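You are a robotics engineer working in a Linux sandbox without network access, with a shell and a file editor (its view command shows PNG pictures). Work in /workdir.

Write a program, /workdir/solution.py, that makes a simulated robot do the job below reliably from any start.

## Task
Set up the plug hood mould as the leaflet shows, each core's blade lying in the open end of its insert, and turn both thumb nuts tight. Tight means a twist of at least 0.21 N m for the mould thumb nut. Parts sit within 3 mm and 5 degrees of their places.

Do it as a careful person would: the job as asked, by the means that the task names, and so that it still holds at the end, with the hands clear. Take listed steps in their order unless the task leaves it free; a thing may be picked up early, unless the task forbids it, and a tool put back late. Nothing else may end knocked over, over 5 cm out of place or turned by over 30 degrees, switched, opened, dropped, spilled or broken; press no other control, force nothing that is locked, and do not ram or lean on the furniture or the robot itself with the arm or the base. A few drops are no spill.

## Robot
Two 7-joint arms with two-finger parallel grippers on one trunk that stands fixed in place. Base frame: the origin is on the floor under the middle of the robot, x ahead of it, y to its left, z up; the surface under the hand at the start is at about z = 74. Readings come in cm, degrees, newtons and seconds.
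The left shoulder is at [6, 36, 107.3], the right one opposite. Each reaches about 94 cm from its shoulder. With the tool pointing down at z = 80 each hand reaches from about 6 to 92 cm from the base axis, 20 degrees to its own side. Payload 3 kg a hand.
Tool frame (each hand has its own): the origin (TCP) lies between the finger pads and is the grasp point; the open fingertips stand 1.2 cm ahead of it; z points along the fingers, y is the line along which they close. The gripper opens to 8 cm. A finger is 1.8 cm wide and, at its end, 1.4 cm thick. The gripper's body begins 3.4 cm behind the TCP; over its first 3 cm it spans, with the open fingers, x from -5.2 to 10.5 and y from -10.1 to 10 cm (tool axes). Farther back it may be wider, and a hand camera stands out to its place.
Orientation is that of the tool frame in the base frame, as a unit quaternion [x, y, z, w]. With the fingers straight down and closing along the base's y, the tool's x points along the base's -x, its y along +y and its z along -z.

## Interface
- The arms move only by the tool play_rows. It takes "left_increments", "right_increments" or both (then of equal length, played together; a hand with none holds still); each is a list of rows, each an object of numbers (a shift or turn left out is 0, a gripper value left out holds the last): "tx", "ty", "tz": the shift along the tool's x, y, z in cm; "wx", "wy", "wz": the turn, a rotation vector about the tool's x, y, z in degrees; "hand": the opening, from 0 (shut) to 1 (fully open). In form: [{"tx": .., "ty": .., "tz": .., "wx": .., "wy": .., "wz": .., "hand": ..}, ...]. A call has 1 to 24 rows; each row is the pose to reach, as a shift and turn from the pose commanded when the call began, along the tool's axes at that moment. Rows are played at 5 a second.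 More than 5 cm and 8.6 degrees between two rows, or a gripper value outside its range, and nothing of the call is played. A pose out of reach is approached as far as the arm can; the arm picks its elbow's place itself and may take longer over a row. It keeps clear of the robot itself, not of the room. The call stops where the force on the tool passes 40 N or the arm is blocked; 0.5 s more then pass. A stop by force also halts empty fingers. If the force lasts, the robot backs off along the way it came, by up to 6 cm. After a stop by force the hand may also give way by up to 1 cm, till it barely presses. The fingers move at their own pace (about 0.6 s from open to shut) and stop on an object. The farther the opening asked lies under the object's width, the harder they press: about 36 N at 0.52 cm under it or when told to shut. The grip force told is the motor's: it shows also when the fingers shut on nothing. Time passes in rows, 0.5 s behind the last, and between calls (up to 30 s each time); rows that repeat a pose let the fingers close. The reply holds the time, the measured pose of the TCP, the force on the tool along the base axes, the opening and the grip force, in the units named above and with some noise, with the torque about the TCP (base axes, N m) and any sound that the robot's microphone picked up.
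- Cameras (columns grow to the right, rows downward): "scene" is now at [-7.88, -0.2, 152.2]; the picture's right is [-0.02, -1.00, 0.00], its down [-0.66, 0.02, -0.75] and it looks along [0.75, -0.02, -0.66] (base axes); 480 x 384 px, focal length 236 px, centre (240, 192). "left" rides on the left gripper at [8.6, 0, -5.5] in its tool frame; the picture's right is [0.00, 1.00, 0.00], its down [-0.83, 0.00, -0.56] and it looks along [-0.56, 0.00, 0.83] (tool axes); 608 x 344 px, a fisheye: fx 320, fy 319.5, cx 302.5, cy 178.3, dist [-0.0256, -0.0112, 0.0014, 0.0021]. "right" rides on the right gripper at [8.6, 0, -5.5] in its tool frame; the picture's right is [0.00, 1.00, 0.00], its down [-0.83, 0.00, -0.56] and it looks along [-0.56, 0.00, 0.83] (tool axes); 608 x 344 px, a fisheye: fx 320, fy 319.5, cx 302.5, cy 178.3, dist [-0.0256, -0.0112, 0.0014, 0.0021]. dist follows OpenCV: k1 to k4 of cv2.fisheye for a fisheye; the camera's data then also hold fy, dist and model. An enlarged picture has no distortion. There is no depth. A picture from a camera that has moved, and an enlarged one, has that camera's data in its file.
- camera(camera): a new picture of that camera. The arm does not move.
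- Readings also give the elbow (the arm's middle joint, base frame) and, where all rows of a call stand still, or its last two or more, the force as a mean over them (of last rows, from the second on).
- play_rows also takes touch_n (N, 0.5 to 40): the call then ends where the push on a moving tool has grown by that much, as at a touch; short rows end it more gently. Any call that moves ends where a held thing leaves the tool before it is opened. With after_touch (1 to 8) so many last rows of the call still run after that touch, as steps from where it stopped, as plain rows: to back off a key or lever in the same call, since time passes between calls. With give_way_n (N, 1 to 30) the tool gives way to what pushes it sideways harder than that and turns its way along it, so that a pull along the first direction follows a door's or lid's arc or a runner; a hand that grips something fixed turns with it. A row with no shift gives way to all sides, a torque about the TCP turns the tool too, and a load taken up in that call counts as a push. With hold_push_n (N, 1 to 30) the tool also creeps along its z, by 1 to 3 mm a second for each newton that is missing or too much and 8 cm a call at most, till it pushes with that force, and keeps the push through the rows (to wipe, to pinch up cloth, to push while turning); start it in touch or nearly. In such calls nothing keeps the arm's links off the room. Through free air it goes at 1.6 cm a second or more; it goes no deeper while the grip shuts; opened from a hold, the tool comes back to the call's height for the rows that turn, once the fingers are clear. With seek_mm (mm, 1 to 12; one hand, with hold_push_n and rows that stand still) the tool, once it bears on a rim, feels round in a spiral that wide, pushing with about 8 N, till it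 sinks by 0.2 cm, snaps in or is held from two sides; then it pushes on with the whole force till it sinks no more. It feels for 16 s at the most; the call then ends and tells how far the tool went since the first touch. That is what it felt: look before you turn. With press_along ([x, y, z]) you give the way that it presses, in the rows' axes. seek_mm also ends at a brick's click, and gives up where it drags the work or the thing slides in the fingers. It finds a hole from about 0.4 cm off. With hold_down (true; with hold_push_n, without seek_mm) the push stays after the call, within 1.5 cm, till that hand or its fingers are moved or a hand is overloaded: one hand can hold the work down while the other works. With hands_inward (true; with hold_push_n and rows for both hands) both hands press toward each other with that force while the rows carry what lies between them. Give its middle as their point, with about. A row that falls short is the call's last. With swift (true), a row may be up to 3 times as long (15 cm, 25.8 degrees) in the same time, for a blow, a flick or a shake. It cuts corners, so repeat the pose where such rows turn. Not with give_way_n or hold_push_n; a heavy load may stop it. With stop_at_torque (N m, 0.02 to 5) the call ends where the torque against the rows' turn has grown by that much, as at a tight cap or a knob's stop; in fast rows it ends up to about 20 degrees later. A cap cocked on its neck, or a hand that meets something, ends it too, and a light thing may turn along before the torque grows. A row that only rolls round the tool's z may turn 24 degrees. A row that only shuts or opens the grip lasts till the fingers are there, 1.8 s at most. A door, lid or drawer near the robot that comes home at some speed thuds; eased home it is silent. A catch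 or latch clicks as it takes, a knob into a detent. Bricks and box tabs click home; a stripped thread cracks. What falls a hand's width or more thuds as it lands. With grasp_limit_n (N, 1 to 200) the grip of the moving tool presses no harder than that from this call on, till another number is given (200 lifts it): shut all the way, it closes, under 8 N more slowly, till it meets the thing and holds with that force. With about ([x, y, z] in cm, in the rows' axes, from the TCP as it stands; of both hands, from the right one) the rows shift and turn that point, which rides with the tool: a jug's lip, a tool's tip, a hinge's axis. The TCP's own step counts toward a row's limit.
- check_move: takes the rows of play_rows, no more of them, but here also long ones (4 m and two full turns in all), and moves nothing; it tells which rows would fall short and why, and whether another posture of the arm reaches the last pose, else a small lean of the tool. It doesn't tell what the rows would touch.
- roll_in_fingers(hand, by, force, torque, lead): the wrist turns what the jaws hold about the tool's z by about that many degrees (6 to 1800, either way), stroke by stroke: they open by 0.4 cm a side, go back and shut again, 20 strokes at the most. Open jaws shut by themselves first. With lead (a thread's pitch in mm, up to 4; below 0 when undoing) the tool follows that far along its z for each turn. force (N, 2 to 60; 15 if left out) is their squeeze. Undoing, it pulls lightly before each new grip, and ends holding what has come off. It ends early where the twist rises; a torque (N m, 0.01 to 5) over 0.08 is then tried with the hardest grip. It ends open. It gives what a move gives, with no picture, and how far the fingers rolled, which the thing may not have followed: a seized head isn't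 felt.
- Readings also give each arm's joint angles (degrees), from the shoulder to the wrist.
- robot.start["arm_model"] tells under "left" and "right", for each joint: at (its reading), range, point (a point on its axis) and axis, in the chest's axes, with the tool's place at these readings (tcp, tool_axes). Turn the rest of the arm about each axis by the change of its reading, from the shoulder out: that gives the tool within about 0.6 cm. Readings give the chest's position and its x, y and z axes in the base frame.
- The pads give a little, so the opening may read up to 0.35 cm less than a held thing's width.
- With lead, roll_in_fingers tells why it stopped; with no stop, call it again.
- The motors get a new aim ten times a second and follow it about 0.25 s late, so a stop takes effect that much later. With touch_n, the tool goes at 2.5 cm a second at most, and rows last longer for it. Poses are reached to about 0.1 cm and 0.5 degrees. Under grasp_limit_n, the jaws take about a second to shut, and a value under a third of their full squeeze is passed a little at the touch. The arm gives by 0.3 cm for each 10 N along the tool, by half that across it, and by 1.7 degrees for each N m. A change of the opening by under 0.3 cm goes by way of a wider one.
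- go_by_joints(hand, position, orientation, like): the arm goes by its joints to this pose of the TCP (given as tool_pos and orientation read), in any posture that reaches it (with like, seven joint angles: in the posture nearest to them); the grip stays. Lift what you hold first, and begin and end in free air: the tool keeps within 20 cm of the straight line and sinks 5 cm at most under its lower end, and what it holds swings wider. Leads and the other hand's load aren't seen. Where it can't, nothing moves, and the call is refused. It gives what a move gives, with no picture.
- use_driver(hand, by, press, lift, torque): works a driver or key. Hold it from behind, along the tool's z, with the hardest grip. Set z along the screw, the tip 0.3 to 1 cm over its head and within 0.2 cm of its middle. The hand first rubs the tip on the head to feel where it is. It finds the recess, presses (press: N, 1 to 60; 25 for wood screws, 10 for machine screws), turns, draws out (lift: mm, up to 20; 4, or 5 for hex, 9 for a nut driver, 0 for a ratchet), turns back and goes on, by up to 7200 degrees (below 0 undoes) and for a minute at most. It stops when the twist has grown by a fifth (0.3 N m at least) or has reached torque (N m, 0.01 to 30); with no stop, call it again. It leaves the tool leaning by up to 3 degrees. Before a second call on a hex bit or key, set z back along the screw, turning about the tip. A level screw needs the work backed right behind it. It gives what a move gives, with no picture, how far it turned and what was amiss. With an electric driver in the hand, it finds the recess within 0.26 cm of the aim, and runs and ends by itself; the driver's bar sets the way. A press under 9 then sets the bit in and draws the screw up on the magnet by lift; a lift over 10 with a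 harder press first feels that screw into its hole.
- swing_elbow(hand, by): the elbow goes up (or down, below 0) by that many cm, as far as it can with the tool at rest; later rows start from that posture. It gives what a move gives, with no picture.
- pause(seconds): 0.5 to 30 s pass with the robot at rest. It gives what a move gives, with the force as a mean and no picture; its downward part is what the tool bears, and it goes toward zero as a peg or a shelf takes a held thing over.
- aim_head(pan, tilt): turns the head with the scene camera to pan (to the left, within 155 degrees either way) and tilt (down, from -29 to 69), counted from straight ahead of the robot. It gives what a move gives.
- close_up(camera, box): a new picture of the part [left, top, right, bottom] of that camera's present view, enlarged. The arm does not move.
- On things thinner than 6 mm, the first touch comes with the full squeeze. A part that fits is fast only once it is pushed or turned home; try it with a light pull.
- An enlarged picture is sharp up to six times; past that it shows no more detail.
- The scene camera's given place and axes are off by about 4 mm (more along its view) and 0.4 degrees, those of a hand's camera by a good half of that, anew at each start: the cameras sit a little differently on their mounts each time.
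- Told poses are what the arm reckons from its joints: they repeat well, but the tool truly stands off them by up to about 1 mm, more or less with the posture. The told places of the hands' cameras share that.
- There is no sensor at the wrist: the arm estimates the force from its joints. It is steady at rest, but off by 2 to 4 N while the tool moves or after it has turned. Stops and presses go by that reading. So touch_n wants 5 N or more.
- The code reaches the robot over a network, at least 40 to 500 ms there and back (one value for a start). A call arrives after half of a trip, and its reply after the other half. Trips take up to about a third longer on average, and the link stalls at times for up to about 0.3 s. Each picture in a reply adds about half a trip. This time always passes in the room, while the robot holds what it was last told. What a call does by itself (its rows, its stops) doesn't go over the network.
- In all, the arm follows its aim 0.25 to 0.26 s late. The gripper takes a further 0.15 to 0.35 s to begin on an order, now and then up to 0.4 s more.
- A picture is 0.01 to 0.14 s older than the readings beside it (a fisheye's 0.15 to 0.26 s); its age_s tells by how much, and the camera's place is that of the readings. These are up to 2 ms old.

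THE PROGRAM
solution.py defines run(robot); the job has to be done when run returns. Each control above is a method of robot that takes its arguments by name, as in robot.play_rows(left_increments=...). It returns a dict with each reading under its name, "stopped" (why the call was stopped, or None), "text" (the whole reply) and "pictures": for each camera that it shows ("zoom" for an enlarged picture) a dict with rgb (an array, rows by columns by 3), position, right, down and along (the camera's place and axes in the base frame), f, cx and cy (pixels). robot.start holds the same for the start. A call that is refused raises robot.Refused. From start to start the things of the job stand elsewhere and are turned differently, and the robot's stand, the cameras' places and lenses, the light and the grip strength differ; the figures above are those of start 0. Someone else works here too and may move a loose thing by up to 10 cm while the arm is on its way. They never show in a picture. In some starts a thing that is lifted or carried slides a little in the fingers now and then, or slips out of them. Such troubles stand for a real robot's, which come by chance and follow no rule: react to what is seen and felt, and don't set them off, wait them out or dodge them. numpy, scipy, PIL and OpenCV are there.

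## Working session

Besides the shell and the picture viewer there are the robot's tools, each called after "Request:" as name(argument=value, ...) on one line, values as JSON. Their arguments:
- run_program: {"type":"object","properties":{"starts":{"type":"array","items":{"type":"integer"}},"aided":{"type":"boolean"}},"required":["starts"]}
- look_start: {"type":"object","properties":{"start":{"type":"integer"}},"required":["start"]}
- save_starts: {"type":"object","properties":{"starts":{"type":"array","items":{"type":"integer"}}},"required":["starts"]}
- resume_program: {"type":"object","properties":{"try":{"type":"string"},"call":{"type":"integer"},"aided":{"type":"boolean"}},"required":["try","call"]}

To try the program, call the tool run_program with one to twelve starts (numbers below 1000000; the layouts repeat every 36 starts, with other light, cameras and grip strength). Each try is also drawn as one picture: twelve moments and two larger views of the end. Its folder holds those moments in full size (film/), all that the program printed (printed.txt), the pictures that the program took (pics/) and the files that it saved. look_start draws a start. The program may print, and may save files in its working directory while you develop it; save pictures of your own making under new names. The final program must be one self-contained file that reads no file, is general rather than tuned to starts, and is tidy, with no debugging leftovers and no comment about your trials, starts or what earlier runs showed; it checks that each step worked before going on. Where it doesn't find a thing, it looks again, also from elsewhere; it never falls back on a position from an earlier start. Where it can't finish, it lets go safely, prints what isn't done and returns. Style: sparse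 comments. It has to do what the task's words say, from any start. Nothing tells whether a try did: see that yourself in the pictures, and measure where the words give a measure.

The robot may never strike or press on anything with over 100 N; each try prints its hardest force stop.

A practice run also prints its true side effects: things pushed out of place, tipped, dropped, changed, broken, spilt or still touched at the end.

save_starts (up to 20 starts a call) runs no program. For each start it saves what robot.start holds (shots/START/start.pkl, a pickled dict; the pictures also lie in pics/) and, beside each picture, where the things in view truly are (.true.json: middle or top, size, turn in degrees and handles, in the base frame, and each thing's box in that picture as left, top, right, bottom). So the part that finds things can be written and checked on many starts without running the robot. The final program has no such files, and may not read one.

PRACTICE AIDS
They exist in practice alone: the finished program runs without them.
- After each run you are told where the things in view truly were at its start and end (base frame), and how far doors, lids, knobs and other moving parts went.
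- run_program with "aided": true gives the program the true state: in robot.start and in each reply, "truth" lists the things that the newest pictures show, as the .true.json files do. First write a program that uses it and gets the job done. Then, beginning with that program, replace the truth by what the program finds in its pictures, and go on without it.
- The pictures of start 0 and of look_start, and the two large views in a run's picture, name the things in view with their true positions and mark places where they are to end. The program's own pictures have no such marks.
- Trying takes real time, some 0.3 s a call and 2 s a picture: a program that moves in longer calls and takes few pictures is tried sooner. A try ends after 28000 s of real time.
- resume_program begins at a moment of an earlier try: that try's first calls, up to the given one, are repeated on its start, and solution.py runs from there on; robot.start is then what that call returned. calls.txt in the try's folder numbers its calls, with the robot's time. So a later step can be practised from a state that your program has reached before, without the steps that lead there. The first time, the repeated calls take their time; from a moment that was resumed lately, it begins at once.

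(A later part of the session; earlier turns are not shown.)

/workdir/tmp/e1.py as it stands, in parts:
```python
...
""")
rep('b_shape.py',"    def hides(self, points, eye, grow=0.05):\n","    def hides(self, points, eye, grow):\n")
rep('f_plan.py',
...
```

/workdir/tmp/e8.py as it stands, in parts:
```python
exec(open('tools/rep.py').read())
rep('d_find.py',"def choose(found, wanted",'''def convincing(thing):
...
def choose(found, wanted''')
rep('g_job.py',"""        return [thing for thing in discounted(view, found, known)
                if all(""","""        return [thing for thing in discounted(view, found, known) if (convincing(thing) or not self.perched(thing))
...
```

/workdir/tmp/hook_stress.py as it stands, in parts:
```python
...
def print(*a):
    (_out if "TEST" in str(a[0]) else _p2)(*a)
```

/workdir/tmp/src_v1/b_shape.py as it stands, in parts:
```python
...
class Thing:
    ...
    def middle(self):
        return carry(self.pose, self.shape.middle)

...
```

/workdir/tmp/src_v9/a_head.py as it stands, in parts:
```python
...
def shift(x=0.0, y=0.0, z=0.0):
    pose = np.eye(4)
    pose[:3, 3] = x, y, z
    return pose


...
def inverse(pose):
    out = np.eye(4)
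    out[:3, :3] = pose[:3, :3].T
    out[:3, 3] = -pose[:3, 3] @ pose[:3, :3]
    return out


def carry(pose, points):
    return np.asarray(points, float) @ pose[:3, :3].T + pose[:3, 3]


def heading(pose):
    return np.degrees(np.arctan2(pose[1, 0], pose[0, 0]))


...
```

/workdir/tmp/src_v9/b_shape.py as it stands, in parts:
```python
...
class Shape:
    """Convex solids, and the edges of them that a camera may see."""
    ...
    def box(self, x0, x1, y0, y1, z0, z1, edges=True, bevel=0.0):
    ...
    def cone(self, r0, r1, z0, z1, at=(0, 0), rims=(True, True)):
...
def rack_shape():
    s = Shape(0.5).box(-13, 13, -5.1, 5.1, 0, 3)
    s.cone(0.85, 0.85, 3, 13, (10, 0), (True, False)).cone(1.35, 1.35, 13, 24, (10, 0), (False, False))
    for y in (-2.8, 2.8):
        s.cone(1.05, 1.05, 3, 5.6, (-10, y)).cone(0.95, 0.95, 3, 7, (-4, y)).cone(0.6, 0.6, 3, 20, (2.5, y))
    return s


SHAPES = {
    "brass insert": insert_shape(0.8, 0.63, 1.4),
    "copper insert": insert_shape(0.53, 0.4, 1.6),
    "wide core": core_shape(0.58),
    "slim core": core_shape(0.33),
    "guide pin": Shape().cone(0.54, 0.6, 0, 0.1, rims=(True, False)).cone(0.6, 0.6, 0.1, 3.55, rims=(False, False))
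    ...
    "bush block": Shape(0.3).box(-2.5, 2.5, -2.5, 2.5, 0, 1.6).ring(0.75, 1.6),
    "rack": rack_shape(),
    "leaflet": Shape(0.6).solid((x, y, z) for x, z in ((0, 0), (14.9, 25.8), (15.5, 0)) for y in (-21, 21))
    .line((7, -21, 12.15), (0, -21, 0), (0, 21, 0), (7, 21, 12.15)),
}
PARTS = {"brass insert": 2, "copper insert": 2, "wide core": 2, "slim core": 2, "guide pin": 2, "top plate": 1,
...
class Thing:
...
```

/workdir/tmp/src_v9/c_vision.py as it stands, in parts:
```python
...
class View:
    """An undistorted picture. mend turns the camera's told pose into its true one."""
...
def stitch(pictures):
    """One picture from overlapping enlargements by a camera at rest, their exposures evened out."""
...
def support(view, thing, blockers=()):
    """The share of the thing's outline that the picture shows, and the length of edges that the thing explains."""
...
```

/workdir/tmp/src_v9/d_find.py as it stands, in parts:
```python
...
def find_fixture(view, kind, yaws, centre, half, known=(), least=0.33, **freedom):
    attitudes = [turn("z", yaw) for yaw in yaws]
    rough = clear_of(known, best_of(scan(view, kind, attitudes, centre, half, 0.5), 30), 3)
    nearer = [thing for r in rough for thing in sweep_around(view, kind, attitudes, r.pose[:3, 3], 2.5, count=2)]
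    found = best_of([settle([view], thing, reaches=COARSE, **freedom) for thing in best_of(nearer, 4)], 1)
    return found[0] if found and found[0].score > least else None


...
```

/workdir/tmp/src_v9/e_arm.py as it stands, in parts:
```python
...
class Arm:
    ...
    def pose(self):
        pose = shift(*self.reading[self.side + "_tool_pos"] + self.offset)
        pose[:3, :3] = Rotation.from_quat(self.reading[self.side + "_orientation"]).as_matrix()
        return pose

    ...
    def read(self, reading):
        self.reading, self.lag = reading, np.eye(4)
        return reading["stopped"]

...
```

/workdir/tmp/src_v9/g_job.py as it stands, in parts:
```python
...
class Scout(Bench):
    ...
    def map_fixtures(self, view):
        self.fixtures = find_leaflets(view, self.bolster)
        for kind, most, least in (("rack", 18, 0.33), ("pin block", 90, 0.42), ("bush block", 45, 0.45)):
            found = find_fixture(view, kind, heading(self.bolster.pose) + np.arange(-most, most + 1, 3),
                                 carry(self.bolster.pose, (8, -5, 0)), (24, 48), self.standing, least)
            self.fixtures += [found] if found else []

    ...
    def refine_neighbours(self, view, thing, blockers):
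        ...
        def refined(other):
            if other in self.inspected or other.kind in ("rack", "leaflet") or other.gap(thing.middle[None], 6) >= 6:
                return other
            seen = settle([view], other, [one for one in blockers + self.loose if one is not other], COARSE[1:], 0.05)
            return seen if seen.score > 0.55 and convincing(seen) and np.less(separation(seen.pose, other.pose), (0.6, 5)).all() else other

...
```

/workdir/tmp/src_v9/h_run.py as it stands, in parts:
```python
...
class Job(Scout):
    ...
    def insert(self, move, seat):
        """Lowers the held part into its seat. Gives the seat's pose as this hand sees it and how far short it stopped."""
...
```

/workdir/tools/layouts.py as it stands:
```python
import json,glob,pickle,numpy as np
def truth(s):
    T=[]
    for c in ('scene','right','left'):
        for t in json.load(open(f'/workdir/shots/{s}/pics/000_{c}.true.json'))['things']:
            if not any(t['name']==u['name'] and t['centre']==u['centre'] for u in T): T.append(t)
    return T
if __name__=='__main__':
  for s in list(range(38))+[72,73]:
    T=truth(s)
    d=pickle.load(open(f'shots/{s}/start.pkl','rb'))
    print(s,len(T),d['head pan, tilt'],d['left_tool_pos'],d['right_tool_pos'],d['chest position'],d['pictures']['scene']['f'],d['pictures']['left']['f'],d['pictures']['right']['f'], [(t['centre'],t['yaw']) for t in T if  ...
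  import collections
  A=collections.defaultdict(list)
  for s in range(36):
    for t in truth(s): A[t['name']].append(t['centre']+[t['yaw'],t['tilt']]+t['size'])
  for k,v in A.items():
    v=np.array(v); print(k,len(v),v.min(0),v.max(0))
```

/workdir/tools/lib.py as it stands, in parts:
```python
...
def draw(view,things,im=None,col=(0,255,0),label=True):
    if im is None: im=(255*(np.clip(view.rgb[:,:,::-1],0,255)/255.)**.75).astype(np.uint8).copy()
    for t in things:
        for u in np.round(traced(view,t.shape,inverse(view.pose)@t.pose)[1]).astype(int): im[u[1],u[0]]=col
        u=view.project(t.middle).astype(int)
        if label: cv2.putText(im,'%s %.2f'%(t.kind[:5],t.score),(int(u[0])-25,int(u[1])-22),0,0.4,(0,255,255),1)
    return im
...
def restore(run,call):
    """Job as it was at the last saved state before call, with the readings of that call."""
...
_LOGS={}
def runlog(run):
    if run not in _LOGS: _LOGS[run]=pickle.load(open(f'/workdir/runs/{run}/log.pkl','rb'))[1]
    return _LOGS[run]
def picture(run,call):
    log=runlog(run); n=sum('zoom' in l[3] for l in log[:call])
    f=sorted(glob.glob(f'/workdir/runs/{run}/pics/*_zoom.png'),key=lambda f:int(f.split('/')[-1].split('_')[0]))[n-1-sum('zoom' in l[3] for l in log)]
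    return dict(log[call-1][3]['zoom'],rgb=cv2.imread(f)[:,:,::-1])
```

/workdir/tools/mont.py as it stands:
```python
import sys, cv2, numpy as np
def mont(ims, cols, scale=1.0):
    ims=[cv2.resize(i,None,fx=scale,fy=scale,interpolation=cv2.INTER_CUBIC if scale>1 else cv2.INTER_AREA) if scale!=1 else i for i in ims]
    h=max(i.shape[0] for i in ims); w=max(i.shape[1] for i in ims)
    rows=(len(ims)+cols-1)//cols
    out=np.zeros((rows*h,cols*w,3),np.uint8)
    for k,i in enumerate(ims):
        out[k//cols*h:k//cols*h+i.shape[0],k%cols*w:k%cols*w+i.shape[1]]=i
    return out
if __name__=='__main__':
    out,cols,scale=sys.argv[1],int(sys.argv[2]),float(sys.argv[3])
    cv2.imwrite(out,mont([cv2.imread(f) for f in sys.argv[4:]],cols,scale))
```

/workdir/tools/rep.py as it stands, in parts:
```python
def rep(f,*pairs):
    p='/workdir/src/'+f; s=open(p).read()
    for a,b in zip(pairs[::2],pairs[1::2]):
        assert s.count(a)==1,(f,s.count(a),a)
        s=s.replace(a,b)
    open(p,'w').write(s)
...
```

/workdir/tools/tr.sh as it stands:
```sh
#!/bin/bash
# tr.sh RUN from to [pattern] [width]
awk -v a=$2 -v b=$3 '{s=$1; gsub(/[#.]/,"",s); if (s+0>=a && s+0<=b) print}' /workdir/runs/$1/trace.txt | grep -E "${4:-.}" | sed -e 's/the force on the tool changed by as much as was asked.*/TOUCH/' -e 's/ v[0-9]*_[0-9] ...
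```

View /workdir/tmp/p.png

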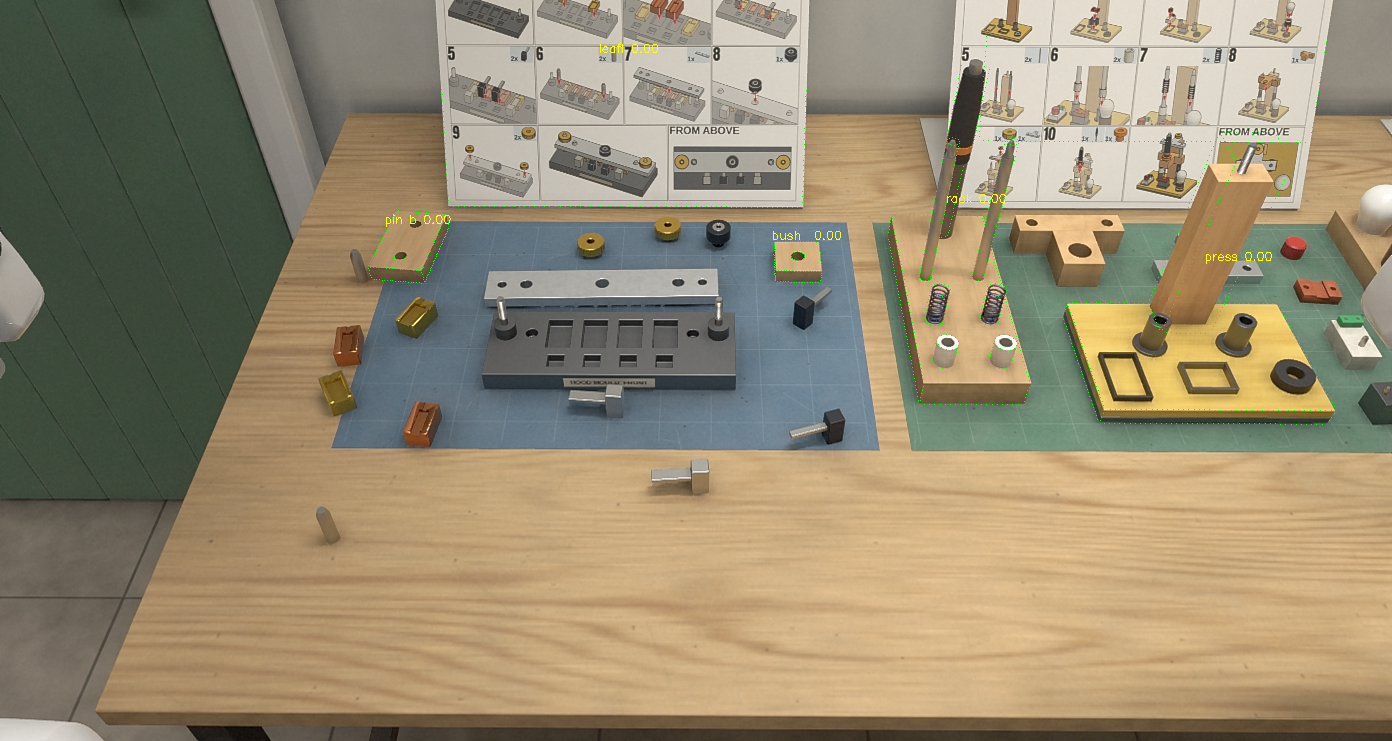

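```bash
cd /workdir && cat > tmp/q.py <<'E'
exec(open('tools/lib.py').read())
run='031_start244'
log=runlog(run)
calls=[i+1 for i,l in enumerate(log) if l[0]=='close_up' and l[1]['camera']=='scene'][:6]
pic=stitch([picture(run,c) for c in calls])
j=restore(run,60)
v=View(pic,j.head_mend)
P=j.bolster.pose@shift(-1,-58.5,0)
def sc(s):
    SHAPES['press']=s; return support(v,Thing('press',P))[0]
for t in (0.8,1,1.2,1.4,1.6): print(t,sc(Shape(0.5).box(-7.5,7.5,-11,11,0,t)))
R=[]
for x0 in np.arange(1.5,5,.5):
  for x1 in np.arange(5,7.6,.5):
    for w in (2,2.25,2.5,2.75,3):
      for h in np.arange(18,22,.5):
        R.append((sc(Shape(0.8).box(x0,x1,-w,w,1.2,h)),x0,x1,w,h))
print(sorted(R)[-4:])
_,x0,x1,w,h=max(R)
SHAPES['press']=Shape(0.3).box(-7.5,7.5,-11,11,0,1.2).box(x0,x1,-w,w,1.2,h).cone(1.1,1.1,1.2,5.2,(0.5,4.5)).cone(1.1,1.1,1.2,5.2,(0.5,-4.5)).cone(.4,.4,h,23,(5.5,0))
im=draw(v,[Thing('press',P)],col=(0,0,255),label=False)
cv2.imwrite('tmp/p.png',cv2.resize(im[100:460,1000:],None,fx=2,fy=2))
E
python3 tmp/q.py
```

```text
0.8 0.5860069005747103
1 0.45738685962276
1.2 0.32423634803649337
1.4 0.3684334787600443
1.6 0.4580036993351654
[(np.float64(0.5357698156920725), np.float64(4.5), np.float64(7.0), 2.5, np.float64(21.0)), (np.float64(0.5363743629257403), np.float64(4.5), np.float64(7.0), 2.5, np.float64(18.0)), (np.float64(0.5409686152739236), np.float64(4.5), np.float64(7.0), 2.5, np.float64(19.5)), (np.float64(0.5742456493650162), np.float64(4.5), np.float64(7.0), 2.5, np.float64(20.0))]
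```

View /workdir/tmp/p.png

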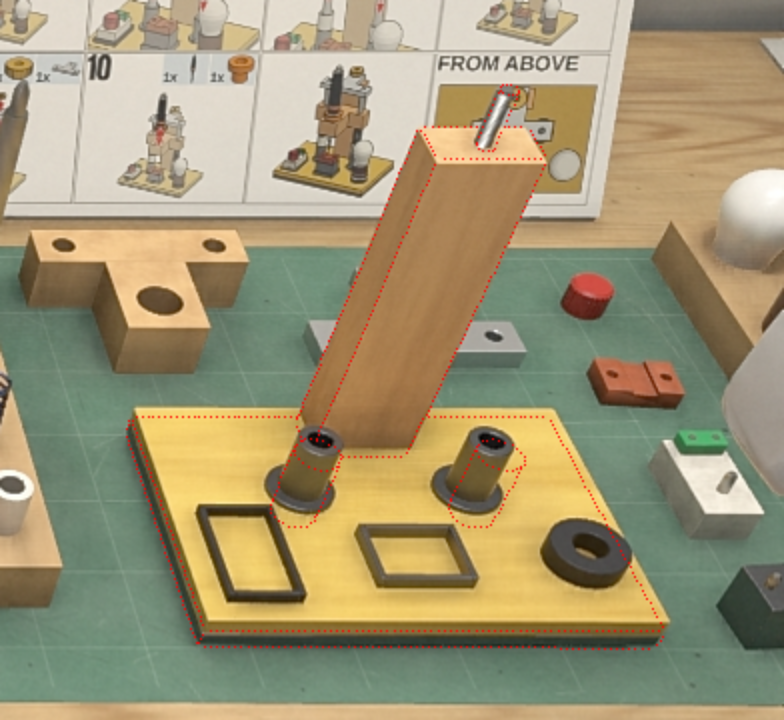

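```bash
cd /workdir && cat > tmp/e.py <<'E'
exec(open('tools/rep.py').read())
rep('b_shape.py','''    "rack": rack_shape(),
''','''    "rack": rack_shape(),
    "press": Shape(0.5).box(-7.5, 7.5, -11, 11, 0, 1.6).box(4.5, 7.1, -2.5, 2.5, 1.6, 20).cone(0.4, 0.4, 20, 23, (5.6, 0))
    .cone(1, 1, 1.6, 5.2, (1.5, 4.4)).cone(1, 1, 1.6, 5.2, (1.5, -4.4)),
''')
rep('g_job.py','''        for kind, most, least in (("rack", 18, 0.33), ("pin block", 90, 0.42), ("bush block", 45, 0.45)):
            found = find_fixture(view, kind, heading(self.bolster.pose) + np.arange(-most, most + 1, 3),
                                 carry(self.bolster.pose, (8, -5, 0)), (24, 48), self.standing, least)
''','''        for kind, most, least in (("rack", 18, 0.33), ("press", 18, 0.33), ("pin block", 90, 0.42), ("bush block", 45, 0.45)):
            found = find_fixture(view, kind, heading(self.bolster.pose) + np.arange(-most, most + 1, 3),
                                 carry(self.bolster.pose, (8, -30 if kind == "press" else -5, 0)), (24, 48), self.standing, least)
''','''other.kind in ("rack", "leaflet") or other.gap''','''other.kind in ("rack", "press", "leaflet") or other.gap''')
E
python3 tmp/e.py; cat > tmp/q.py <<'E'
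exec(open('tools/lib.py').read())
for run in [r.split('/')[1] for r in sorted(glob.glob('runs/02[67]_start*')+glob.glob('runs/031_start*'))][int(sys.argv[1])::2]:
    log=runlog(run)
    calls=[i+1 for i,l in enumerate(log) if l[0]=='close_up' and l[1]['camera']=='scene'][:6]
    pic=stitch([picture(run,c) for c in calls])
    j=restore(run,int(sorted(glob.glob(f'runs/{run}/state_*'))[0][-7:-4]))
    v=View(pic,j.head_mend); t0=time.time(); j.map_fixtures(v)
    print(run,j.bolster.middle[:2],[(np.round(carry(inverse(j.bolster.pose),t.pose[:3,3]),1)[:2],round(t.score,2)) for t in j.fixtures if t.kind=='press'],len(j.fixtures),'%.1fs'%(time.time()-t0))
    _LOGS.clear()
E
export OMP_NUM_THREADS=1; python3 tmp/q.py 0 > tmp/o0 & python3 tmp/q.py 1 > tmp/o1; wait; cat tmp/o0 tmp/o1
```

```text
026_start212 [62.97 -1.01] [(array([ -0.8, -58.7]), np.float64(0.58))] 6 1.3s
026_start214 [63.08 -6.02] [(array([ -0.8, -58.8]), np.float64(0.58))] 6 1.2s
026_start216 [67.97 -0.91] [(array([ -0.8, -58.6]), np.float64(0.53))] 6 1.4s
026_start218 [ 63.02 -10.92] [] 5 1.2s
026_start220 [63.   -1.02] [(array([ -0.8, -58.7]), np.float64(0.52))] 6 1.3s
026_start222 [ 63.03 -10.96] [] 5 1.3s
027_start216 [67.94 -0.94] [(array([ -0.8, -58.7]), np.float64(0.57))] 6 1.2s
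027_start224 [68.03 -5.94] [(array([ -1. , -58.9]), np.float64(0.5))] 6 1.1s
027_start226 [63.05 -5.9 ] [(array([ -0.9, -58.6]), np.float64(0.66))] 6 1.1s
027_start228 [ 63.   -10.98] [] 5 1.1s
027_start230 [ 63.02 -10.91] [] 5 1.1s
027_start232 [68.07 -5.97] [(array([ -0.8, -58.6]), np.float64(0.58))] 6 1.1s
031_start234 [63.07 -0.91] [(array([ -0.7, -58.7]), np.float64(0.56))] 6 1.1s
031_start236 [63.03 -5.96] [(array([ -0.8, -58.6]), np.float64(0.66))] 6 1.1s
031_start238 [ 63.03 -10.97] [] 5 1.2s
031_start240 [63.04 -0.94] [(array([ -0.9, -58.6]), np.float64(0.58))] 6 1.1s
031_start242 [62.96 -0.98] [(array([ -0.8, -58.6]), np.float64(0.56))] 6 1.2s
031_start244 [68.    8.94] [(array([ -0.8, -58.6]), np.float64(0.61))] 6 1.2s
026_start213 [68.03 -6.01] [(array([ -0.6, -58.7]), np.float64(0.6))] 6 1.3s
026_start215 [67.96 -6.  ] [(array([ -0.8, -58.7]), np.float64(0.63))] 6 1.2s
026_start217 [62.97 -0.94] [(array([ -0.8, -58.6]), np.float64(0.57))] 6 1.3s
026_start219 [68.  -0.9] [(array([ -0.7, -58.7]), np.float64(0.53))] 6 1.3s
026_start221 [ 62.98 -11.02] [] 5 1.2s
026_start223 [63.03 -6.01] [(array([ -0.8, -58.8]), np.float64(0.57))] 6 1.2s
027_start223 [63.02 -6.02] [(array([ -0.8, -58.8]), np.float64(0.59))] 6 1.2s
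027_start225 [63.08 -6.06] [(array([ -0.8, -58.8]), np.float64(0.63))] 6 1.1s
027_start227 [63.03 -0.99] [(array([ -0.7, -58.7]), np.float64(0.57))] 6 1.1s
027_start229 [ 63.01 -10.92] [] 5 1.1s
027_start231 [63.03 -1.04] [(array([ -0.9, -58.6]), np.float64(0.56))] 6 1.2s
027_start233 [63.03 -0.98] [(array([ -0.8, -58.8]), np.float64(0.54))] 6 1.2s
031_start235 [ 62.96 -11.02] [] 5 1.2s
031_start237 [63.03 -0.97] [(array([ -0.8, -58.7]), np.float64(0.55))] 6 1.2s
031_start239 [62.98 -0.95] [(array([ -0.7, -58.7]), np.float64(0.56))] 6 1.2s
031_start241 [62.95 -1.08] [(array([ -0.8, -58.6]), np.float64(0.56))] 6 1.2s
031_start243 [62.91  9.03] [(array([ -0.7, -58.6]), np.float64(0.62))] 6 1.2s
031_start245 [67.93 -0.99] [(array([ -0.9, -58.7]), np.float64(0.53))] 6 1.2s
```

```bash
cd /workdir && cat runs/031_start236/printed.txt; tools/tr.sh 031_start236 262 305 'plan|inspect|Setback|TOUCH|stopp|found|look' 300
```

```text
#274 guide pin: the fingers met something on the way to the guide pin
#298 guide pin: the fingers met something on the way to the guide pin
#322 guide pin: the fingers met something on the way to the guide pin
#346 guide pin: the fingers met something on the way to the guide pin
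#370 guide pin: the fingers met something on the way to the guide pin
#394 guide pin: the fingers met something on the way to the guide pin
#418 guide pin: the fingers met something on the way to the guide pin
#442 guide pin: the fingers met something on the way to the guide pin
#466 guide pin: the fingers met something on the way to the guide pin
#472 Not done: guide pin, guide pin, top plate, sprue bush, thumb nut, thumb nut
#472 END calls 472 cpu 330 real 1957
#262 found [top plate[74.82 -3.5  74.76] h-3 t0 s0.87 e63.9 {-0.08 0.00 -0.04 h-0 T0}; sprue bush[ 47.71 -26.45  75.18] h0 t0 s0.74 e11.1 {0.01 0.05 -0.02 h0 T0}; thumb nut[81.46 -7.96 74.74] h0 t0 s0.69 e7.7 {-0.14 -0.06 -0.06 h0 T0}; thumb nut[82.    3.64 74.74] h0 t0 s0.65 e7.0 {0.00 -0.06 -0.06 
#262 plan guide pin[55.68 -3.27 76.05] h0 t0 s0.58 e3.3 {0.08 0.03 -0.05 h0 T0} guide pin@-8.2 -> Move(left c0.91 w1.2 hc0.2 open3.4/2.4 pick y0 l0 end y-90 l0 SEAT sl0 at[0.  0.  3.3]) (2.2s) 
#262 plan guide pin[54.1  -5.21 74.55] h127 t90 s0.60 e4.2 {-0.30 -0.01 -0.05 h0 T90} guide pin@-8.2 -> Move(right c5.66 w8.0 hc0.0 open8.0/8.0 pick y40 l15 end y40 l15 PUSH sl0 at[-0.77  0.04  3.43]) (3.6s) 
#265 look [guide pin[54.39 -5.17 74.52] h127 t90 s0.80 e6.5 {-0.01 0.03 -0.08 h0 T90}; guide pin[55.65 -3.32 76.06] h0 t0 s0.78 e4.4 {0.05 -0.02 -0.04 h0 T0}; guide pin[55.65 -3.32 76.06] h-0 t0 s0.78 e4.4 {0.05 -0.02 -0.04 h0 T0}]
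#265 inspect left guide pin[55.68 -3.27 76.05] h0 t0 s0.58 e3.3 {0.08 0.03 -0.05 h0 T0} -> guide pin[54.39 -5.17 74.52] h127 t90 s0.80 e6.5 {-0.01 0.03 -0.08 h0 T90} (0.2s) 
#265 plan guide pin[54.39 -5.17 74.52] h127 t90 s0.80 e6.5 {-0.01 0.03 -0.08 h0 T90} guide pin@-8.2 -> Move(left c9.78 w1.2 hc2.0 open3.4/2.4 pick y-53 l30 end y0 l60 SHIFT sl0 at[0.8 0.  2.8]) (0.5s) 
#267 look [guide pin[55.75 -3.33 76.04] h-0 t0 s0.75 e5.7 {0.15 -0.03 -0.06 h0 T0}; guide pin[55.73 -3.31 76.04] h180 t0 s0.75 e5.7 {0.13 -0.01 -0.06 h0 T0}; guide pin[55.72 -3.3  76.05] h0 t0 s0.74 e5.6 {0.12 -0.00 -0.05 h0 T0}]
#267 inspect left guide pin[54.39 -5.17 74.52] h127 t90 s0.80 e6.5 {-0.01 0.03 -0.08 h0 T90} -> guide pin[55.75 -3.33 76.04] h-0 t0 s0.75 e5.7 {0.15 -0.03 -0.06 h0 T0} (0.2s) 
#267 plan guide pin[55.75 -3.33 76.04] h-0 t0 s0.75 e5.7 {0.15 -0.03 -0.06 h0 T0} guide pin@-8.2 -> Move(left c0.71 w1.2 hc0.2 open3.4/2.4 pick y-15 l0 end y-90 l0 SEAT sl0 at[0.  0.  3.3]) (2.1s) 
#269 look [guide pin[54.44 -5.19 74.52] h127 t90 s0.73 e5.6 {0.04 0.01 -0.08 h0 T90}; guide pin[55.69 -3.33 76.06] h180 t0 s0.80 e4.4 {0.09 -0.03 -0.04 h0 T0}; guide pin[55.69 -3.33 76.06] h0 t0 s0.77 e4.3 {0.09 -0.03 -0.04 h0 T0}]
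#269 inspect left guide pin[55.75 -3.33 76.04] h-0 t0 s0.75 e5.7 {0.15 -0.03 -0.06 h0 T0} -> guide pin[54.44 -5.19 74.52] h127 t90 s0.73 e5.6 {0.04 0.01 -0.08 h0 T90} (0.2s) 
#269 plan guide pin[54.44 -5.19 74.52] h127 t90 s0.73 e5.6 {0.04 0.01 -0.08 h0 T90} guide pin@-8.2 -> Move(left c9.78 w1.2 hc2.0 open3.4/2.4 pick y-53 l30 end y0 l60 SHIFT sl0 at[0.8 0.  2.8]) (0.5s) 
   .272 play l n7 {'touch_n': 8} t641 [53.99, -4.45, 79.72] F [-0.2, -0.2, 1.3] w 3.43 0.0 q [24, 38, 12, 125, -13, -11, -7] stopped in row 7 (left hand): TOUCH
   .273 play l n9 {'touch_n': 8} t642 [53.97, -4.42, 79.73] F [-1.2, -0.2, -0.2] w 3.43 0.0 q [24, 38, 12, 125, -13, -11, -7] stopped in row 3 (left hand): TOUCH
   .274 play l n20 {'touch_n': 8} t643 [54.01, -4.45, 79.72] F [-0.3, -0.2, 1.6] w 3.43 0.1 q [24, 38, 12, 125, -13, -11, -7] stopped in row 4 (left hand): TOUCH
#286 found [top plate[74.82 -3.5  74.76] h-3 t0 s0.87 e63.9 {-0.08 0.00 -0.04 h-0 T0}; sprue bush[ 47.71 -26.45  75.18] h0 t0 s0.74 e11.1 {0.01 0.05 -0.02 h0 T0}; thumb nut[81.47 -7.96 74.74] h0 t0 s0.70 e7.9 {-0.13 -0.06 -0.06 h0 T0}; thumb nut[82.    3.64 74.74] h0 t0 s0.65 e7.0 {-0.00 -0.06 -0.06
#286 plan guide pin[54.44 -5.19 74.52] h127 t90 s0.73 e5.6 {0.04 0.01 -0.08 h0 T90} guide pin@-8.2 -> Move(right c5.78 w8.0 hc0.0 open8.0/8.0 pick y28 l15 end y28 l15 PUSH sl0 at[-0.81 -0.79  3.39]) (3.7s) 
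#286 plan guide pin[55.68 -3.27 76.05] h0 t0 s0.58 e3.3 {0.08 0.03 -0.05 h0 T0} guide pin@-8.2 -> Move(left c0.91 w1.2 hc0.2 open3.4/2.4 pick y0 l0 end y-90 l0 SEAT sl0 at[0.  0.  3.3]) (2.6s) 
#289 look [guide pin[54.38 -5.16 74.52] h127 t90 s0.76 e6.1 {-0.02 0.04 -0.08 h0 T90}; guide pin[54.42 -5.2  74.51] h127 t90 s0.64 e5.0 {0.02 -0.00 -0.09 h0 T90}; guide pin[55.64 -3.31 76.05] h0 t0 s0.75 e4.1 {0.04 -0.01 -0.05 h0 T0}]
#289 inspect left guide pin[55.68 -3.27 76.05] h0 t0 s0.58 e3.3 {0.08 0.03 -0.05 h0 T0} -> guide pin[54.38 -5.16 74.52] h127 t90 s0.76 e6.1 {-0.02 0.04 -0.08 h0 T90} (0.2s) 
#289 plan guide pin[54.38 -5.16 74.52] h127 t90 s0.76 e6.1 {-0.02 0.04 -0.08 h0 T90} guide pin@-8.2 -> Move(left c9.78 w1.2 hc2.0 open3.4/2.4 pick y-53 l30 end y0 l60 SHIFT sl0 at[0.8 0.  2.8]) (0.7s) 
#291 look [guide pin[55.77 -3.32 76.04] h-0 t0 s0.74 e5.6 {0.17 -0.02 -0.06 h0 T0}; guide pin[55.74 -3.29 76.06] h-0 t0 s0.74 e5.6 {0.14 0.01 -0.04 h0 T0}; guide pin[55.75 -3.31 76.05] h180 t0 s0.74 e5.5 {0.15 -0.01 -0.05 h0 T0}]
#291 inspect left guide pin[54.38 -5.16 74.52] h127 t90 s0.76 e6.1 {-0.02 0.04 -0.08 h0 T90} -> guide pin[55.77 -3.32 76.04] h-0 t0 s0.74 e5.6 {0.17 -0.02 -0.06 h0 T0} (0.2s) 
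#291 plan guide pin[55.77 -3.32 76.04] h-0 t0 s0.74 e5.6 {0.17 -0.02 -0.06 h0 T0} guide pin@-8.2 -> Move(left c0.71 w1.2 hc0.2 open3.4/2.4 pick y-15 l0 end y-90 l0 SEAT sl0 at[0.  0.  3.3]) (2.3s) 
#293 look [guide pin[54.41 -5.17 74.52] h127 t90 s0.72 e5.4 {0.01 0.03 -0.08 h0 T90}; guide pin[55.67 -3.31 76.04] h180 t0 s0.77 e4.2 {0.07 -0.01 -0.06 h0 T0}; guide pin[55.67 -3.31 76.05] h0 t0 s0.75 e4.0 {0.07 -0.01 -0.05 h0 T0}]
#293 inspect left guide pin[55.77 -3.32 76.04] h-0 t0 s0.74 e5.6 {0.17 -0.02 -0.06 h0 T0} -> guide pin[54.41 -5.17 74.52] h127 t90 s0.72 e5.4 {0.01 0.03 -0.08 h0 T90} (0.2s) 
#293 plan guide pin[54.41 -5.17 74.52] h127 t90 s0.72 e5.4 {0.01 0.03 -0.08 h0 T90} guide pin@-8.2 -> Move(left c9.78 w1.2 hc2.0 open3.4/2.4 pick y-53 l30 end y0 l60 SHIFT sl0 at[0.8 0.  2.8]) (0.6s) 
   .296 play l n7 {'touch_n': 8} t705 [53.91, -4.55, 79.73] F [0.6, -1.2, -0.5] w 3.43 0.2 q [26, 39, 5, 119, -56, -11, 33] stopped in row 7 (left hand): TOUCH
   .297 play l n9 {'touch_n': 8} t706 [53.91, -4.56, 79.73] F [-0.8, 0.1, 1.7] w 3.43 0.3 q [26, 39, 5, 119, -56, -11, 33] stopped in row 2 (left hand): TOUCH
   .298 play l n20 {'touch_n': 8} t708 [53.99, -4.55, 79.73] F [0.7, 0.8, 0.4] w 3.43 0.1 q [26, 39, 4, 119, -56, -11, 33] stopped in row 3 (left hand): TOUCH
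```

```bash
cd /workdir && cat runs/031_start237/printed.txt; tools/tr.sh 031_start237 100 200 'plan|inspect|Setback|TOUCH|stopp|look|search' 330
```

```text
#152 copper insert: the fingers met something on the way to the copper insert
#213 copper insert: the fingers met something on the way to the copper insert
#235 copper insert: the fingers met something on the way to the copper insert
#302 copper insert: the fingers met something on the way to the copper insert
#326 copper insert: the fingers met something on the way to the copper insert
#387 copper insert: the fingers met something on the way to the copper insert
#404 copper insert: the fingers met something on the way to the copper insert
#469 copper insert: the fingers met something on the way to the copper insert
#473 Not done: copper insert, copper insert, wide core, wide core, slim core, slim core, guide 
#473 END calls 473 cpu 399 real 2209
#102 look [copper insert[ 84.73 -16.99  75.18] h-91 t90 s0.10 e0.1 {WRONG 19.53 -18.09 -2.32 h0 T112}; copper insert[ 84.72 -16.86  75.18] h91 t90 s0.10 e0.0 {WRONG 19.52 -17.96 -2.32 h0 T112}; copper insert[86.53  1.53 74.98] h-60 t0 s0.00 e0.0 {WRONG 21.33 0.43 -2.52 h117 T112}]
#106 look [copper insert[59.4  27.1  75.18] h90 t90 s0.20 e2.4 {WRONG 15.00 15.30 0.18 h0 T0}; copper insert[70.48 27.08 74.98] h90 t180 s0.20 e1.6 {WRONG 5.28 25.98 -2.52 h0 T112}; copper insert[69.35 27.07 74.98] h91 t0 s0.20 e1.4 {WRONG 4.15 25.97 -2.52 h-92 T112}]
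#110 look [copper insert[ 51.53 -21.96  74.98] h150 t0 s0.00 e0.0 {WRONG -13.67 -23.06 -2.52 h-33 T112}; copper insert[ 52.78 -21.46  74.98] h15 t0 s0.00 e0.0 {WRONG -12.42 -22.56 -2.52 h-168 T112}; copper insert[ 51.28 -21.96  75.18] h150 t90 s0.00 e0.0 {WRONG -13.92 -23.06 -2.32 h0 T112}]
#115 look [copper insert[70.15 27.12 75.18] h91 t90 s0.23 e1.8 {WRONG 4.95 26.02 -2.32 h0 T112}; copper insert[70.15 27.12 75.18] h-89 t90 s0.23 e1.8 {WRONG 4.95 26.02 -2.32 h0 T112}; copper insert[69.16 27.11 75.18] h90 t90 s0.19 e1.2 {WRONG 3.96 26.01 -2.32 h0 T112}]
#117 look [copper insert[37.39 37.79 74.98] h0 t180 s0.15 e1.5 {WRONG -7.01 25.99 -0.02 h0 T0}; copper insert[37.39 37.76 75.18] h180 t90 s0.16 e1.4 {WRONG -7.01 25.96 0.18 h0 T0}; copper insert[38.54 38.06 75.98] h-1 t90 s0.17 e1.3 {WRONG -5.86 26.26 0.98 h0 T0}]
#120 look [copper insert[ 57.8  -28.1   74.98] h0 t180 s0.23 e2.3 {WRONG -7.40 -29.20 -2.52 h0 T112}; copper insert[ 54.73 -28.11  74.98] h180 t180 s0.21 e2.3 {WRONG -10.47 -29.21 -2.52 h0 T112}; copper insert[ 59.62 -28.11  74.98] h-1 t180 s0.21 e1.9 {WRONG -5.58 -29.21 -2.52 h0 T112}]
#122 look [copper insert[ 75.37 -27.87  75.18] h-180 t90 s0.22 e3.8 {WRONG 10.17 -28.97 -2.32 h0 T112}; copper insert[ 75.37 -27.85  75.18] h-180 t90 s0.22 e2.4 {WRONG 10.17 -28.95 -2.32 h0 T112}; copper insert[ 75.3  -28.05  74.98] h0 t180 s0.21 e2.2 {WRONG 10.10 -29.15 -2.52 h0 T112}]
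#124 look [copper insert[ 54.79 -28.03  74.98] h0 t180 s0.26 e3.2 {WRONG -10.41 -29.13 -2.52 h0 T112}; copper insert[ 54.8  -28.03  74.98] h-180 t180 s0.26 e3.1 {WRONG -10.40 -29.13 -2.52 h0 T112}; copper insert[ 53.36 -28.03  74.98] h-180 t180 s0.23 e2.6 {WRONG -11.84 -29.13 -2.52 h0 T112}]
#124 search copper insert [62.61  4.19 84.34] -> False (28.9s) 
#124 plan copper insert[44.42 11.81 74.98] h-3 t0 s0.65 e12.0 {0.02 0.01 -0.02 h0 T0} copper insert@-1.8 -> Move(right c1.61 w4.0 hc0.6 open6.2/5.2 pick y87 l0 end y90 l0 SEAT sl0 at[0.  0.  2.1]) (0.2s) 
#124 plan copper insert[ 85.04 -38.68  75.98] h-112 t90 s0.34 e1.5 {WRONG 19.84 -39.78 -1.52 h0 T112} copper insert@-1.8 -> None (8.4s) 
#127 look [copper insert[44.44 11.84 74.96] h-3 t0 s0.79 e15.7 {0.04 0.04 -0.04 h0 T0}; copper insert[44.44 11.83 74.97] h-3 t0 s0.79 e15.7 {0.04 0.03 -0.03 h0 T0}; copper insert[44.43 11.83 74.97] h178 t0 s0.74 e12.9 {WRONG 0.03 0.03 -0.03 h-179 T0}]
#127 inspect right copper insert[44.42 11.81 74.98] h-3 t0 s0.65 e12.0 {0.02 0.01 -0.02 h0 T0} -> copper insert[44.44 11.84 74.96] h-3 t0 s0.79 e15.7 {0.04 0.04 -0.04 h0 T0} (0.7s) 
#127 plan copper insert[44.44 11.84 74.96] h-3 t0 s0.79 e15.7 {0.04 0.04 -0.04 h0 T0} copper insert@-1.8 -> Move(right c1.51 w4.0 hc0.6 open6.2/5.2 pick y87 l0 end y90 l0 SEAT sl0 at[0.  0.  2.1]) (0.2s) 
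#145 plan copper insert[60.35  0.12 77.38] h-1 t0 s0.67 e9.7 {-0.05 0.02 -0.02 h0 T0} copper insert@-1.8 -> Move(left c1.74 w4.0 hc0.6 open6.2/5.2 pick y-91 l0 end y-90 l0 SEAT sl0 at[0.  0.  2.1]) (0.3s) 
#148 look [copper insert[60.4   0.18 77.37] h-1 t0 s0.73 e12.0 {0.00 0.08 -0.03 h-0 T0}; copper insert[60.4   0.18 77.38] h-1 t0 s0.72 e12.1 {-0.00 0.08 -0.02 h-0 T0}; copper insert[60.4   0.17 77.36] h-1 t0 s0.73 e12.0 {0.00 0.07 -0.04 h-0 T0}]
#148 inspect left copper insert[60.35  0.12 77.38] h-1 t0 s0.67 e9.7 {-0.05 0.02 -0.02 h0 T0} -> copper insert[60.4   0.18 77.37] h-1 t0 s0.73 e12.0 {0.00 0.08 -0.03 h-0 T0} (2.1s) 
#148 plan copper insert[60.4   0.18 77.37] h-1 t0 s0.73 e12.0 {0.00 0.08 -0.03 h-0 T0} copper insert@-1.8 -> Move(left c1.22 w4.0 hc0.6 open6.2/5.2 pick y-91 l0 end y-90 l0 SEAT sl0 at[0.  0.  2.1]) (0.1s) 
   .151 play l n6 {'touch_n': 8} t408 [60.52, 0.19, 80.08] F [-1.9, 0.7, 1.6] w 6.19 0.1 q [31, 40, 3, 103, -3, 37, -56] stopped in row 6 (left hand): TOUCH
   .152 play l n7 {'touch_n': 8} t410 [60.59, 0.15, 80.05] F [-0.3, -1.4, -0.3] w 6.19 0.1 q [31, 40, 2, 103, -3, 37, -56] stopped in row 5 (left hand): TOUCH
#165 look [copper insert[ 69.66 -11.64  75.98] h60 t90 s0.00 e0.0 {WRONG 4.46 -12.74 -1.52 h0 T110}; copper insert[ 69.66 -11.64  75.98] h-120 t90 s0.00 e0.0 {WRONG 4.46 -12.74 -1.52 h0 T110}]
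#167 look [copper insert[50.39  8.85 74.98] h90 t180 s0.16 e0.6 {WRONG -10.01 8.75 -2.42 h0 T0}; copper insert[50.7  13.21 75.18] h-90 t90 s0.13 e0.3 {WRONG -9.70 13.11 -2.22 h0 T0}; copper insert[50.7  13.22 75.18] h90 t90 s0.13 e0.2 {WRONG -9.70 13.12 -2.22 h0 T0}]
#173 look [copper insert[ 49.91 -11.59  74.98] h-89 t180 s0.10 e0.2 {WRONG -10.49 -11.69 -2.42 h0 T0}; copper insert[ 69.28 -21.72  75.98] h60 t90 s0.00 e0.0 {WRONG 4.08 -22.82 -1.52 h0 T110}; copper insert[ 70.28 -19.97  75.98] h-112 t90 s0.00 e0.0 {WRONG 5.08 -21.07 -1.52 h0 T110}]
#178 look [copper insert[85.82 -4.19 74.98] h-29 t0 s0.00 e0.0 {WRONG 20.62 -5.29 -2.52 h151 T110}; copper insert[85.71 -4.37 75.18] h151 t90 s0.00 e0.0 {WRONG 20.51 -5.47 -2.32 h0 T110}; copper insert[86.82 -3.44 75.18] h-122 t90 s0.00 e0.0 {WRONG 21.62 -4.54 -2.32 h0 T110}]
#180 look [copper insert[33.96 12.61 75.18] h90 t90 s0.15 e0.7 {WRONG -26.44 12.51 -2.22 h0 T0}; copper insert[33.96 11.89 75.18] h-91 t90 s0.15 e0.7 {WRONG -26.44 11.79 -2.22 h0 T0}; copper insert[33.94 11.45 75.18] h89 t90 s0.13 e0.5 {WRONG -26.46 11.35 -2.22 h0 T0}]
#185 look [copper insert[85.78  2.03 74.98] h-150 t0 s0.00 e0.0 {WRONG 20.58 0.93 -2.52 h30 T110}; copper insert[ 86.28 -21.97  75.18] h60 t90 s0.00 e0.0 {WRONG 21.08 -23.07 -2.32 h0 T110}; copper insert[86.28  1.53 75.18] h-60 t90 s0.00 e0.0 {WRONG 21.08 0.43 -2.32 h0 T110}]
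#187 look [copper insert[ 51.03 -21.96  74.98] h158 t0 s0.00 e0.0 {WRONG -9.37 -22.06 -2.42 h158 T0}; copper insert[ 52.53 -21.71  74.98] h15 t0 s0.00 e0.0 {WRONG -7.87 -21.81 -2.42 h16 T0}; copper insert[ 51.03 -21.96  75.18] h150 t90 s0.00 e0.0 {WRONG -9.37 -22.06 -2.22 h0 T0}]
#191 look [copper insert[59.41 27.14 75.18] h91 t90 s0.20 e2.5 {WRONG -5.79 26.04 -2.32 h0 T110}; copper insert[59.41 27.14 75.18] h-89 t90 s0.20 e2.5 {WRONG -5.79 26.04 -2.32 h0 T110}; copper insert[68.07 27.13 75.18] h90 t90 s0.22 e1.5 {WRONG 2.87 26.03 -2.32 h0 T110}]
#194 look [copper insert[ 57.47 -28.12  74.98] h-180 t180 s0.22 e2.1 {WRONG -2.93 -28.22 -2.42 h0 T0}; copper insert[ 56.32 -28.13  74.98] h-180 t180 s0.22 e2.2 {WRONG -4.08 -28.23 -2.42 h0 T0}; copper insert[ 54.73 -28.14  74.98] h-180 t180 s0.21 e2.3 {WRONG -5.67 -28.24 -2.42 h0 T0}]
#198 look [copper insert[70.14 27.11 75.18] h-90 t90 s0.23 e1.8 {WRONG 4.94 26.01 -2.32 h0 T110}; copper insert[74.25 27.1  75.18] h91 t90 s0.22 e1.3 {WRONG 9.05 26.00 -2.32 h0 T110}; copper insert[73.54 26.29 74.98] h0 t180 s0.21 e1.3 {WRONG 8.34 25.19 -2.52 h0 T110}]
#200 look [copper insert[37.47 37.74 75.18] h175 t90 s0.13 e0.9 {WRONG -22.93 37.64 -2.22 h0 T0}; copper insert[38.5  37.81 75.18] h92 t90 s0.12 e1.0 {WRONG -21.90 37.71 -2.22 h0 T0}; copper insert[38.49 37.81 75.18] h-88 t90 s0.12 e0.9 {WRONG -21.91 37.71 -2.22 h0 T0}]
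```

```bash
cd /workdir && tools/tr.sh 031_start237 70 99 'plan|inspect|Setback|TOUCH|stopp|look|search' 330; ls runs/031_start237/ | grep -E 'v0[789]|v148|v16[0-4]'; python3 - <<'E'
import sys,glob,cv2,numpy as np
sys.path.insert(0,'tools')
exec(open('tools/lib.py').read())
run='031_start237'; log=runlog(run)
cs=[i+1 for i,l in enumerate(log) if l[0]=='close_up' and l[1]['camera']!='scene' and 75<i<165]; print(cs)
E
```

```text
#83 look [copper insert[50.86  3.76 75.18] h90 t90 s0.15 e0.5 {WRONG 6.46 -8.04 0.18 h0 T0}; copper insert[57.58  6.07 74.98] h-89 t180 s0.08 e0.0 {WRONG -7.62 4.97 -2.52 h0 T112}; copper insert[70.61 -6.81 75.98] h60 t90 s0.00 e0.0 {WRONG 5.41 -7.91 -1.52 h0 T112}]
#85 look [copper insert[50.69  3.89 75.18] h90 t90 s0.14 e0.5 {WRONG 6.29 -7.91 0.18 h0 T0}; copper insert[50.69  3.89 75.18] h-90 t90 s0.14 e0.5 {WRONG 6.29 -7.91 0.18 h0 T0}; copper insert[50.99  8.35 75.98] h-74 t90 s-0.01 e-1.3 {WRONG 6.59 -3.45 0.98 h0 T0}]
#90 look [copper insert[ 50.45 -11.4   74.98] h-89 t180 s0.11 e0.2 {WRONG -14.75 -12.50 -2.52 h0 T112}; copper insert[ 70.78 -21.47  74.98] h15 t0 s0.00 e0.0 {WRONG 5.58 -22.57 -2.52 h-168 T112}; copper insert[ 70.78 -21.47  74.98] h-165 t180 s0.00 e0.0 {WRONG 5.58 -22.57 -2.52 h0 T112}]
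#95 look [copper insert[85.93 -4.17 74.98] h-28 t0 s0.00 e0.0 {WRONG 20.73 -5.27 -2.52 h149 T112}; copper insert[85.93 -4.16 74.98] h152 t180 s0.00 e0.0 {WRONG 20.73 -5.26 -2.52 h0 T112}; copper insert[85.54 -3.97 75.98] h-120 t90 s0.00 e0.0 {WRONG 20.34 -5.07 -1.52 h0 T112}]
#97 look [copper insert[33.78  9.26 75.18] h91 t90 s0.13 e0.8 {WRONG -10.62 -2.54 0.18 h0 T0}; copper insert[33.96 12.44 75.18] h89 t90 s0.14 e0.5 {WRONG -10.44 0.64 0.18 h0 T0}; copper insert[50.76  9.01 75.18] h-89 t90 s0.16 e0.4 {WRONG 6.36 -2.79 0.18 h0 T0}]
v080_013_survey.jpg
v083_014_look.jpg
v085_015_look.jpg
v090_016_look.jpg
v095_017_look.jpg
v097_018_look.jpg
v148_029_look.jpg
v162_030_survey.jpg
[83, 85, 90, 95, 97, 102, 106, 110, 115, 117, 120, 122, 124, 127, 148, 165]
```

```bash
cd /workdir && python3 - <<'E'
exec(open('tools/lib.py').read())
run='031_start237'
ims=[cv2.resize(picture(run,c)['rgb'][:,:,::-1],None,fx=1.0,fy=1.0) for c in (83,85,148)]
print([i.shape for i in ims])
h=max(i.shape[0] for i in ims)
cv2.imwrite('tmp/p.png',np.hstack([np.pad(i,((0,h-i.shape[0]),(0,4),(0,0))) for i in ims]))
E
```

```text
[(608, 608, 3), (608, 608, 3), (608, 608, 3)]
```

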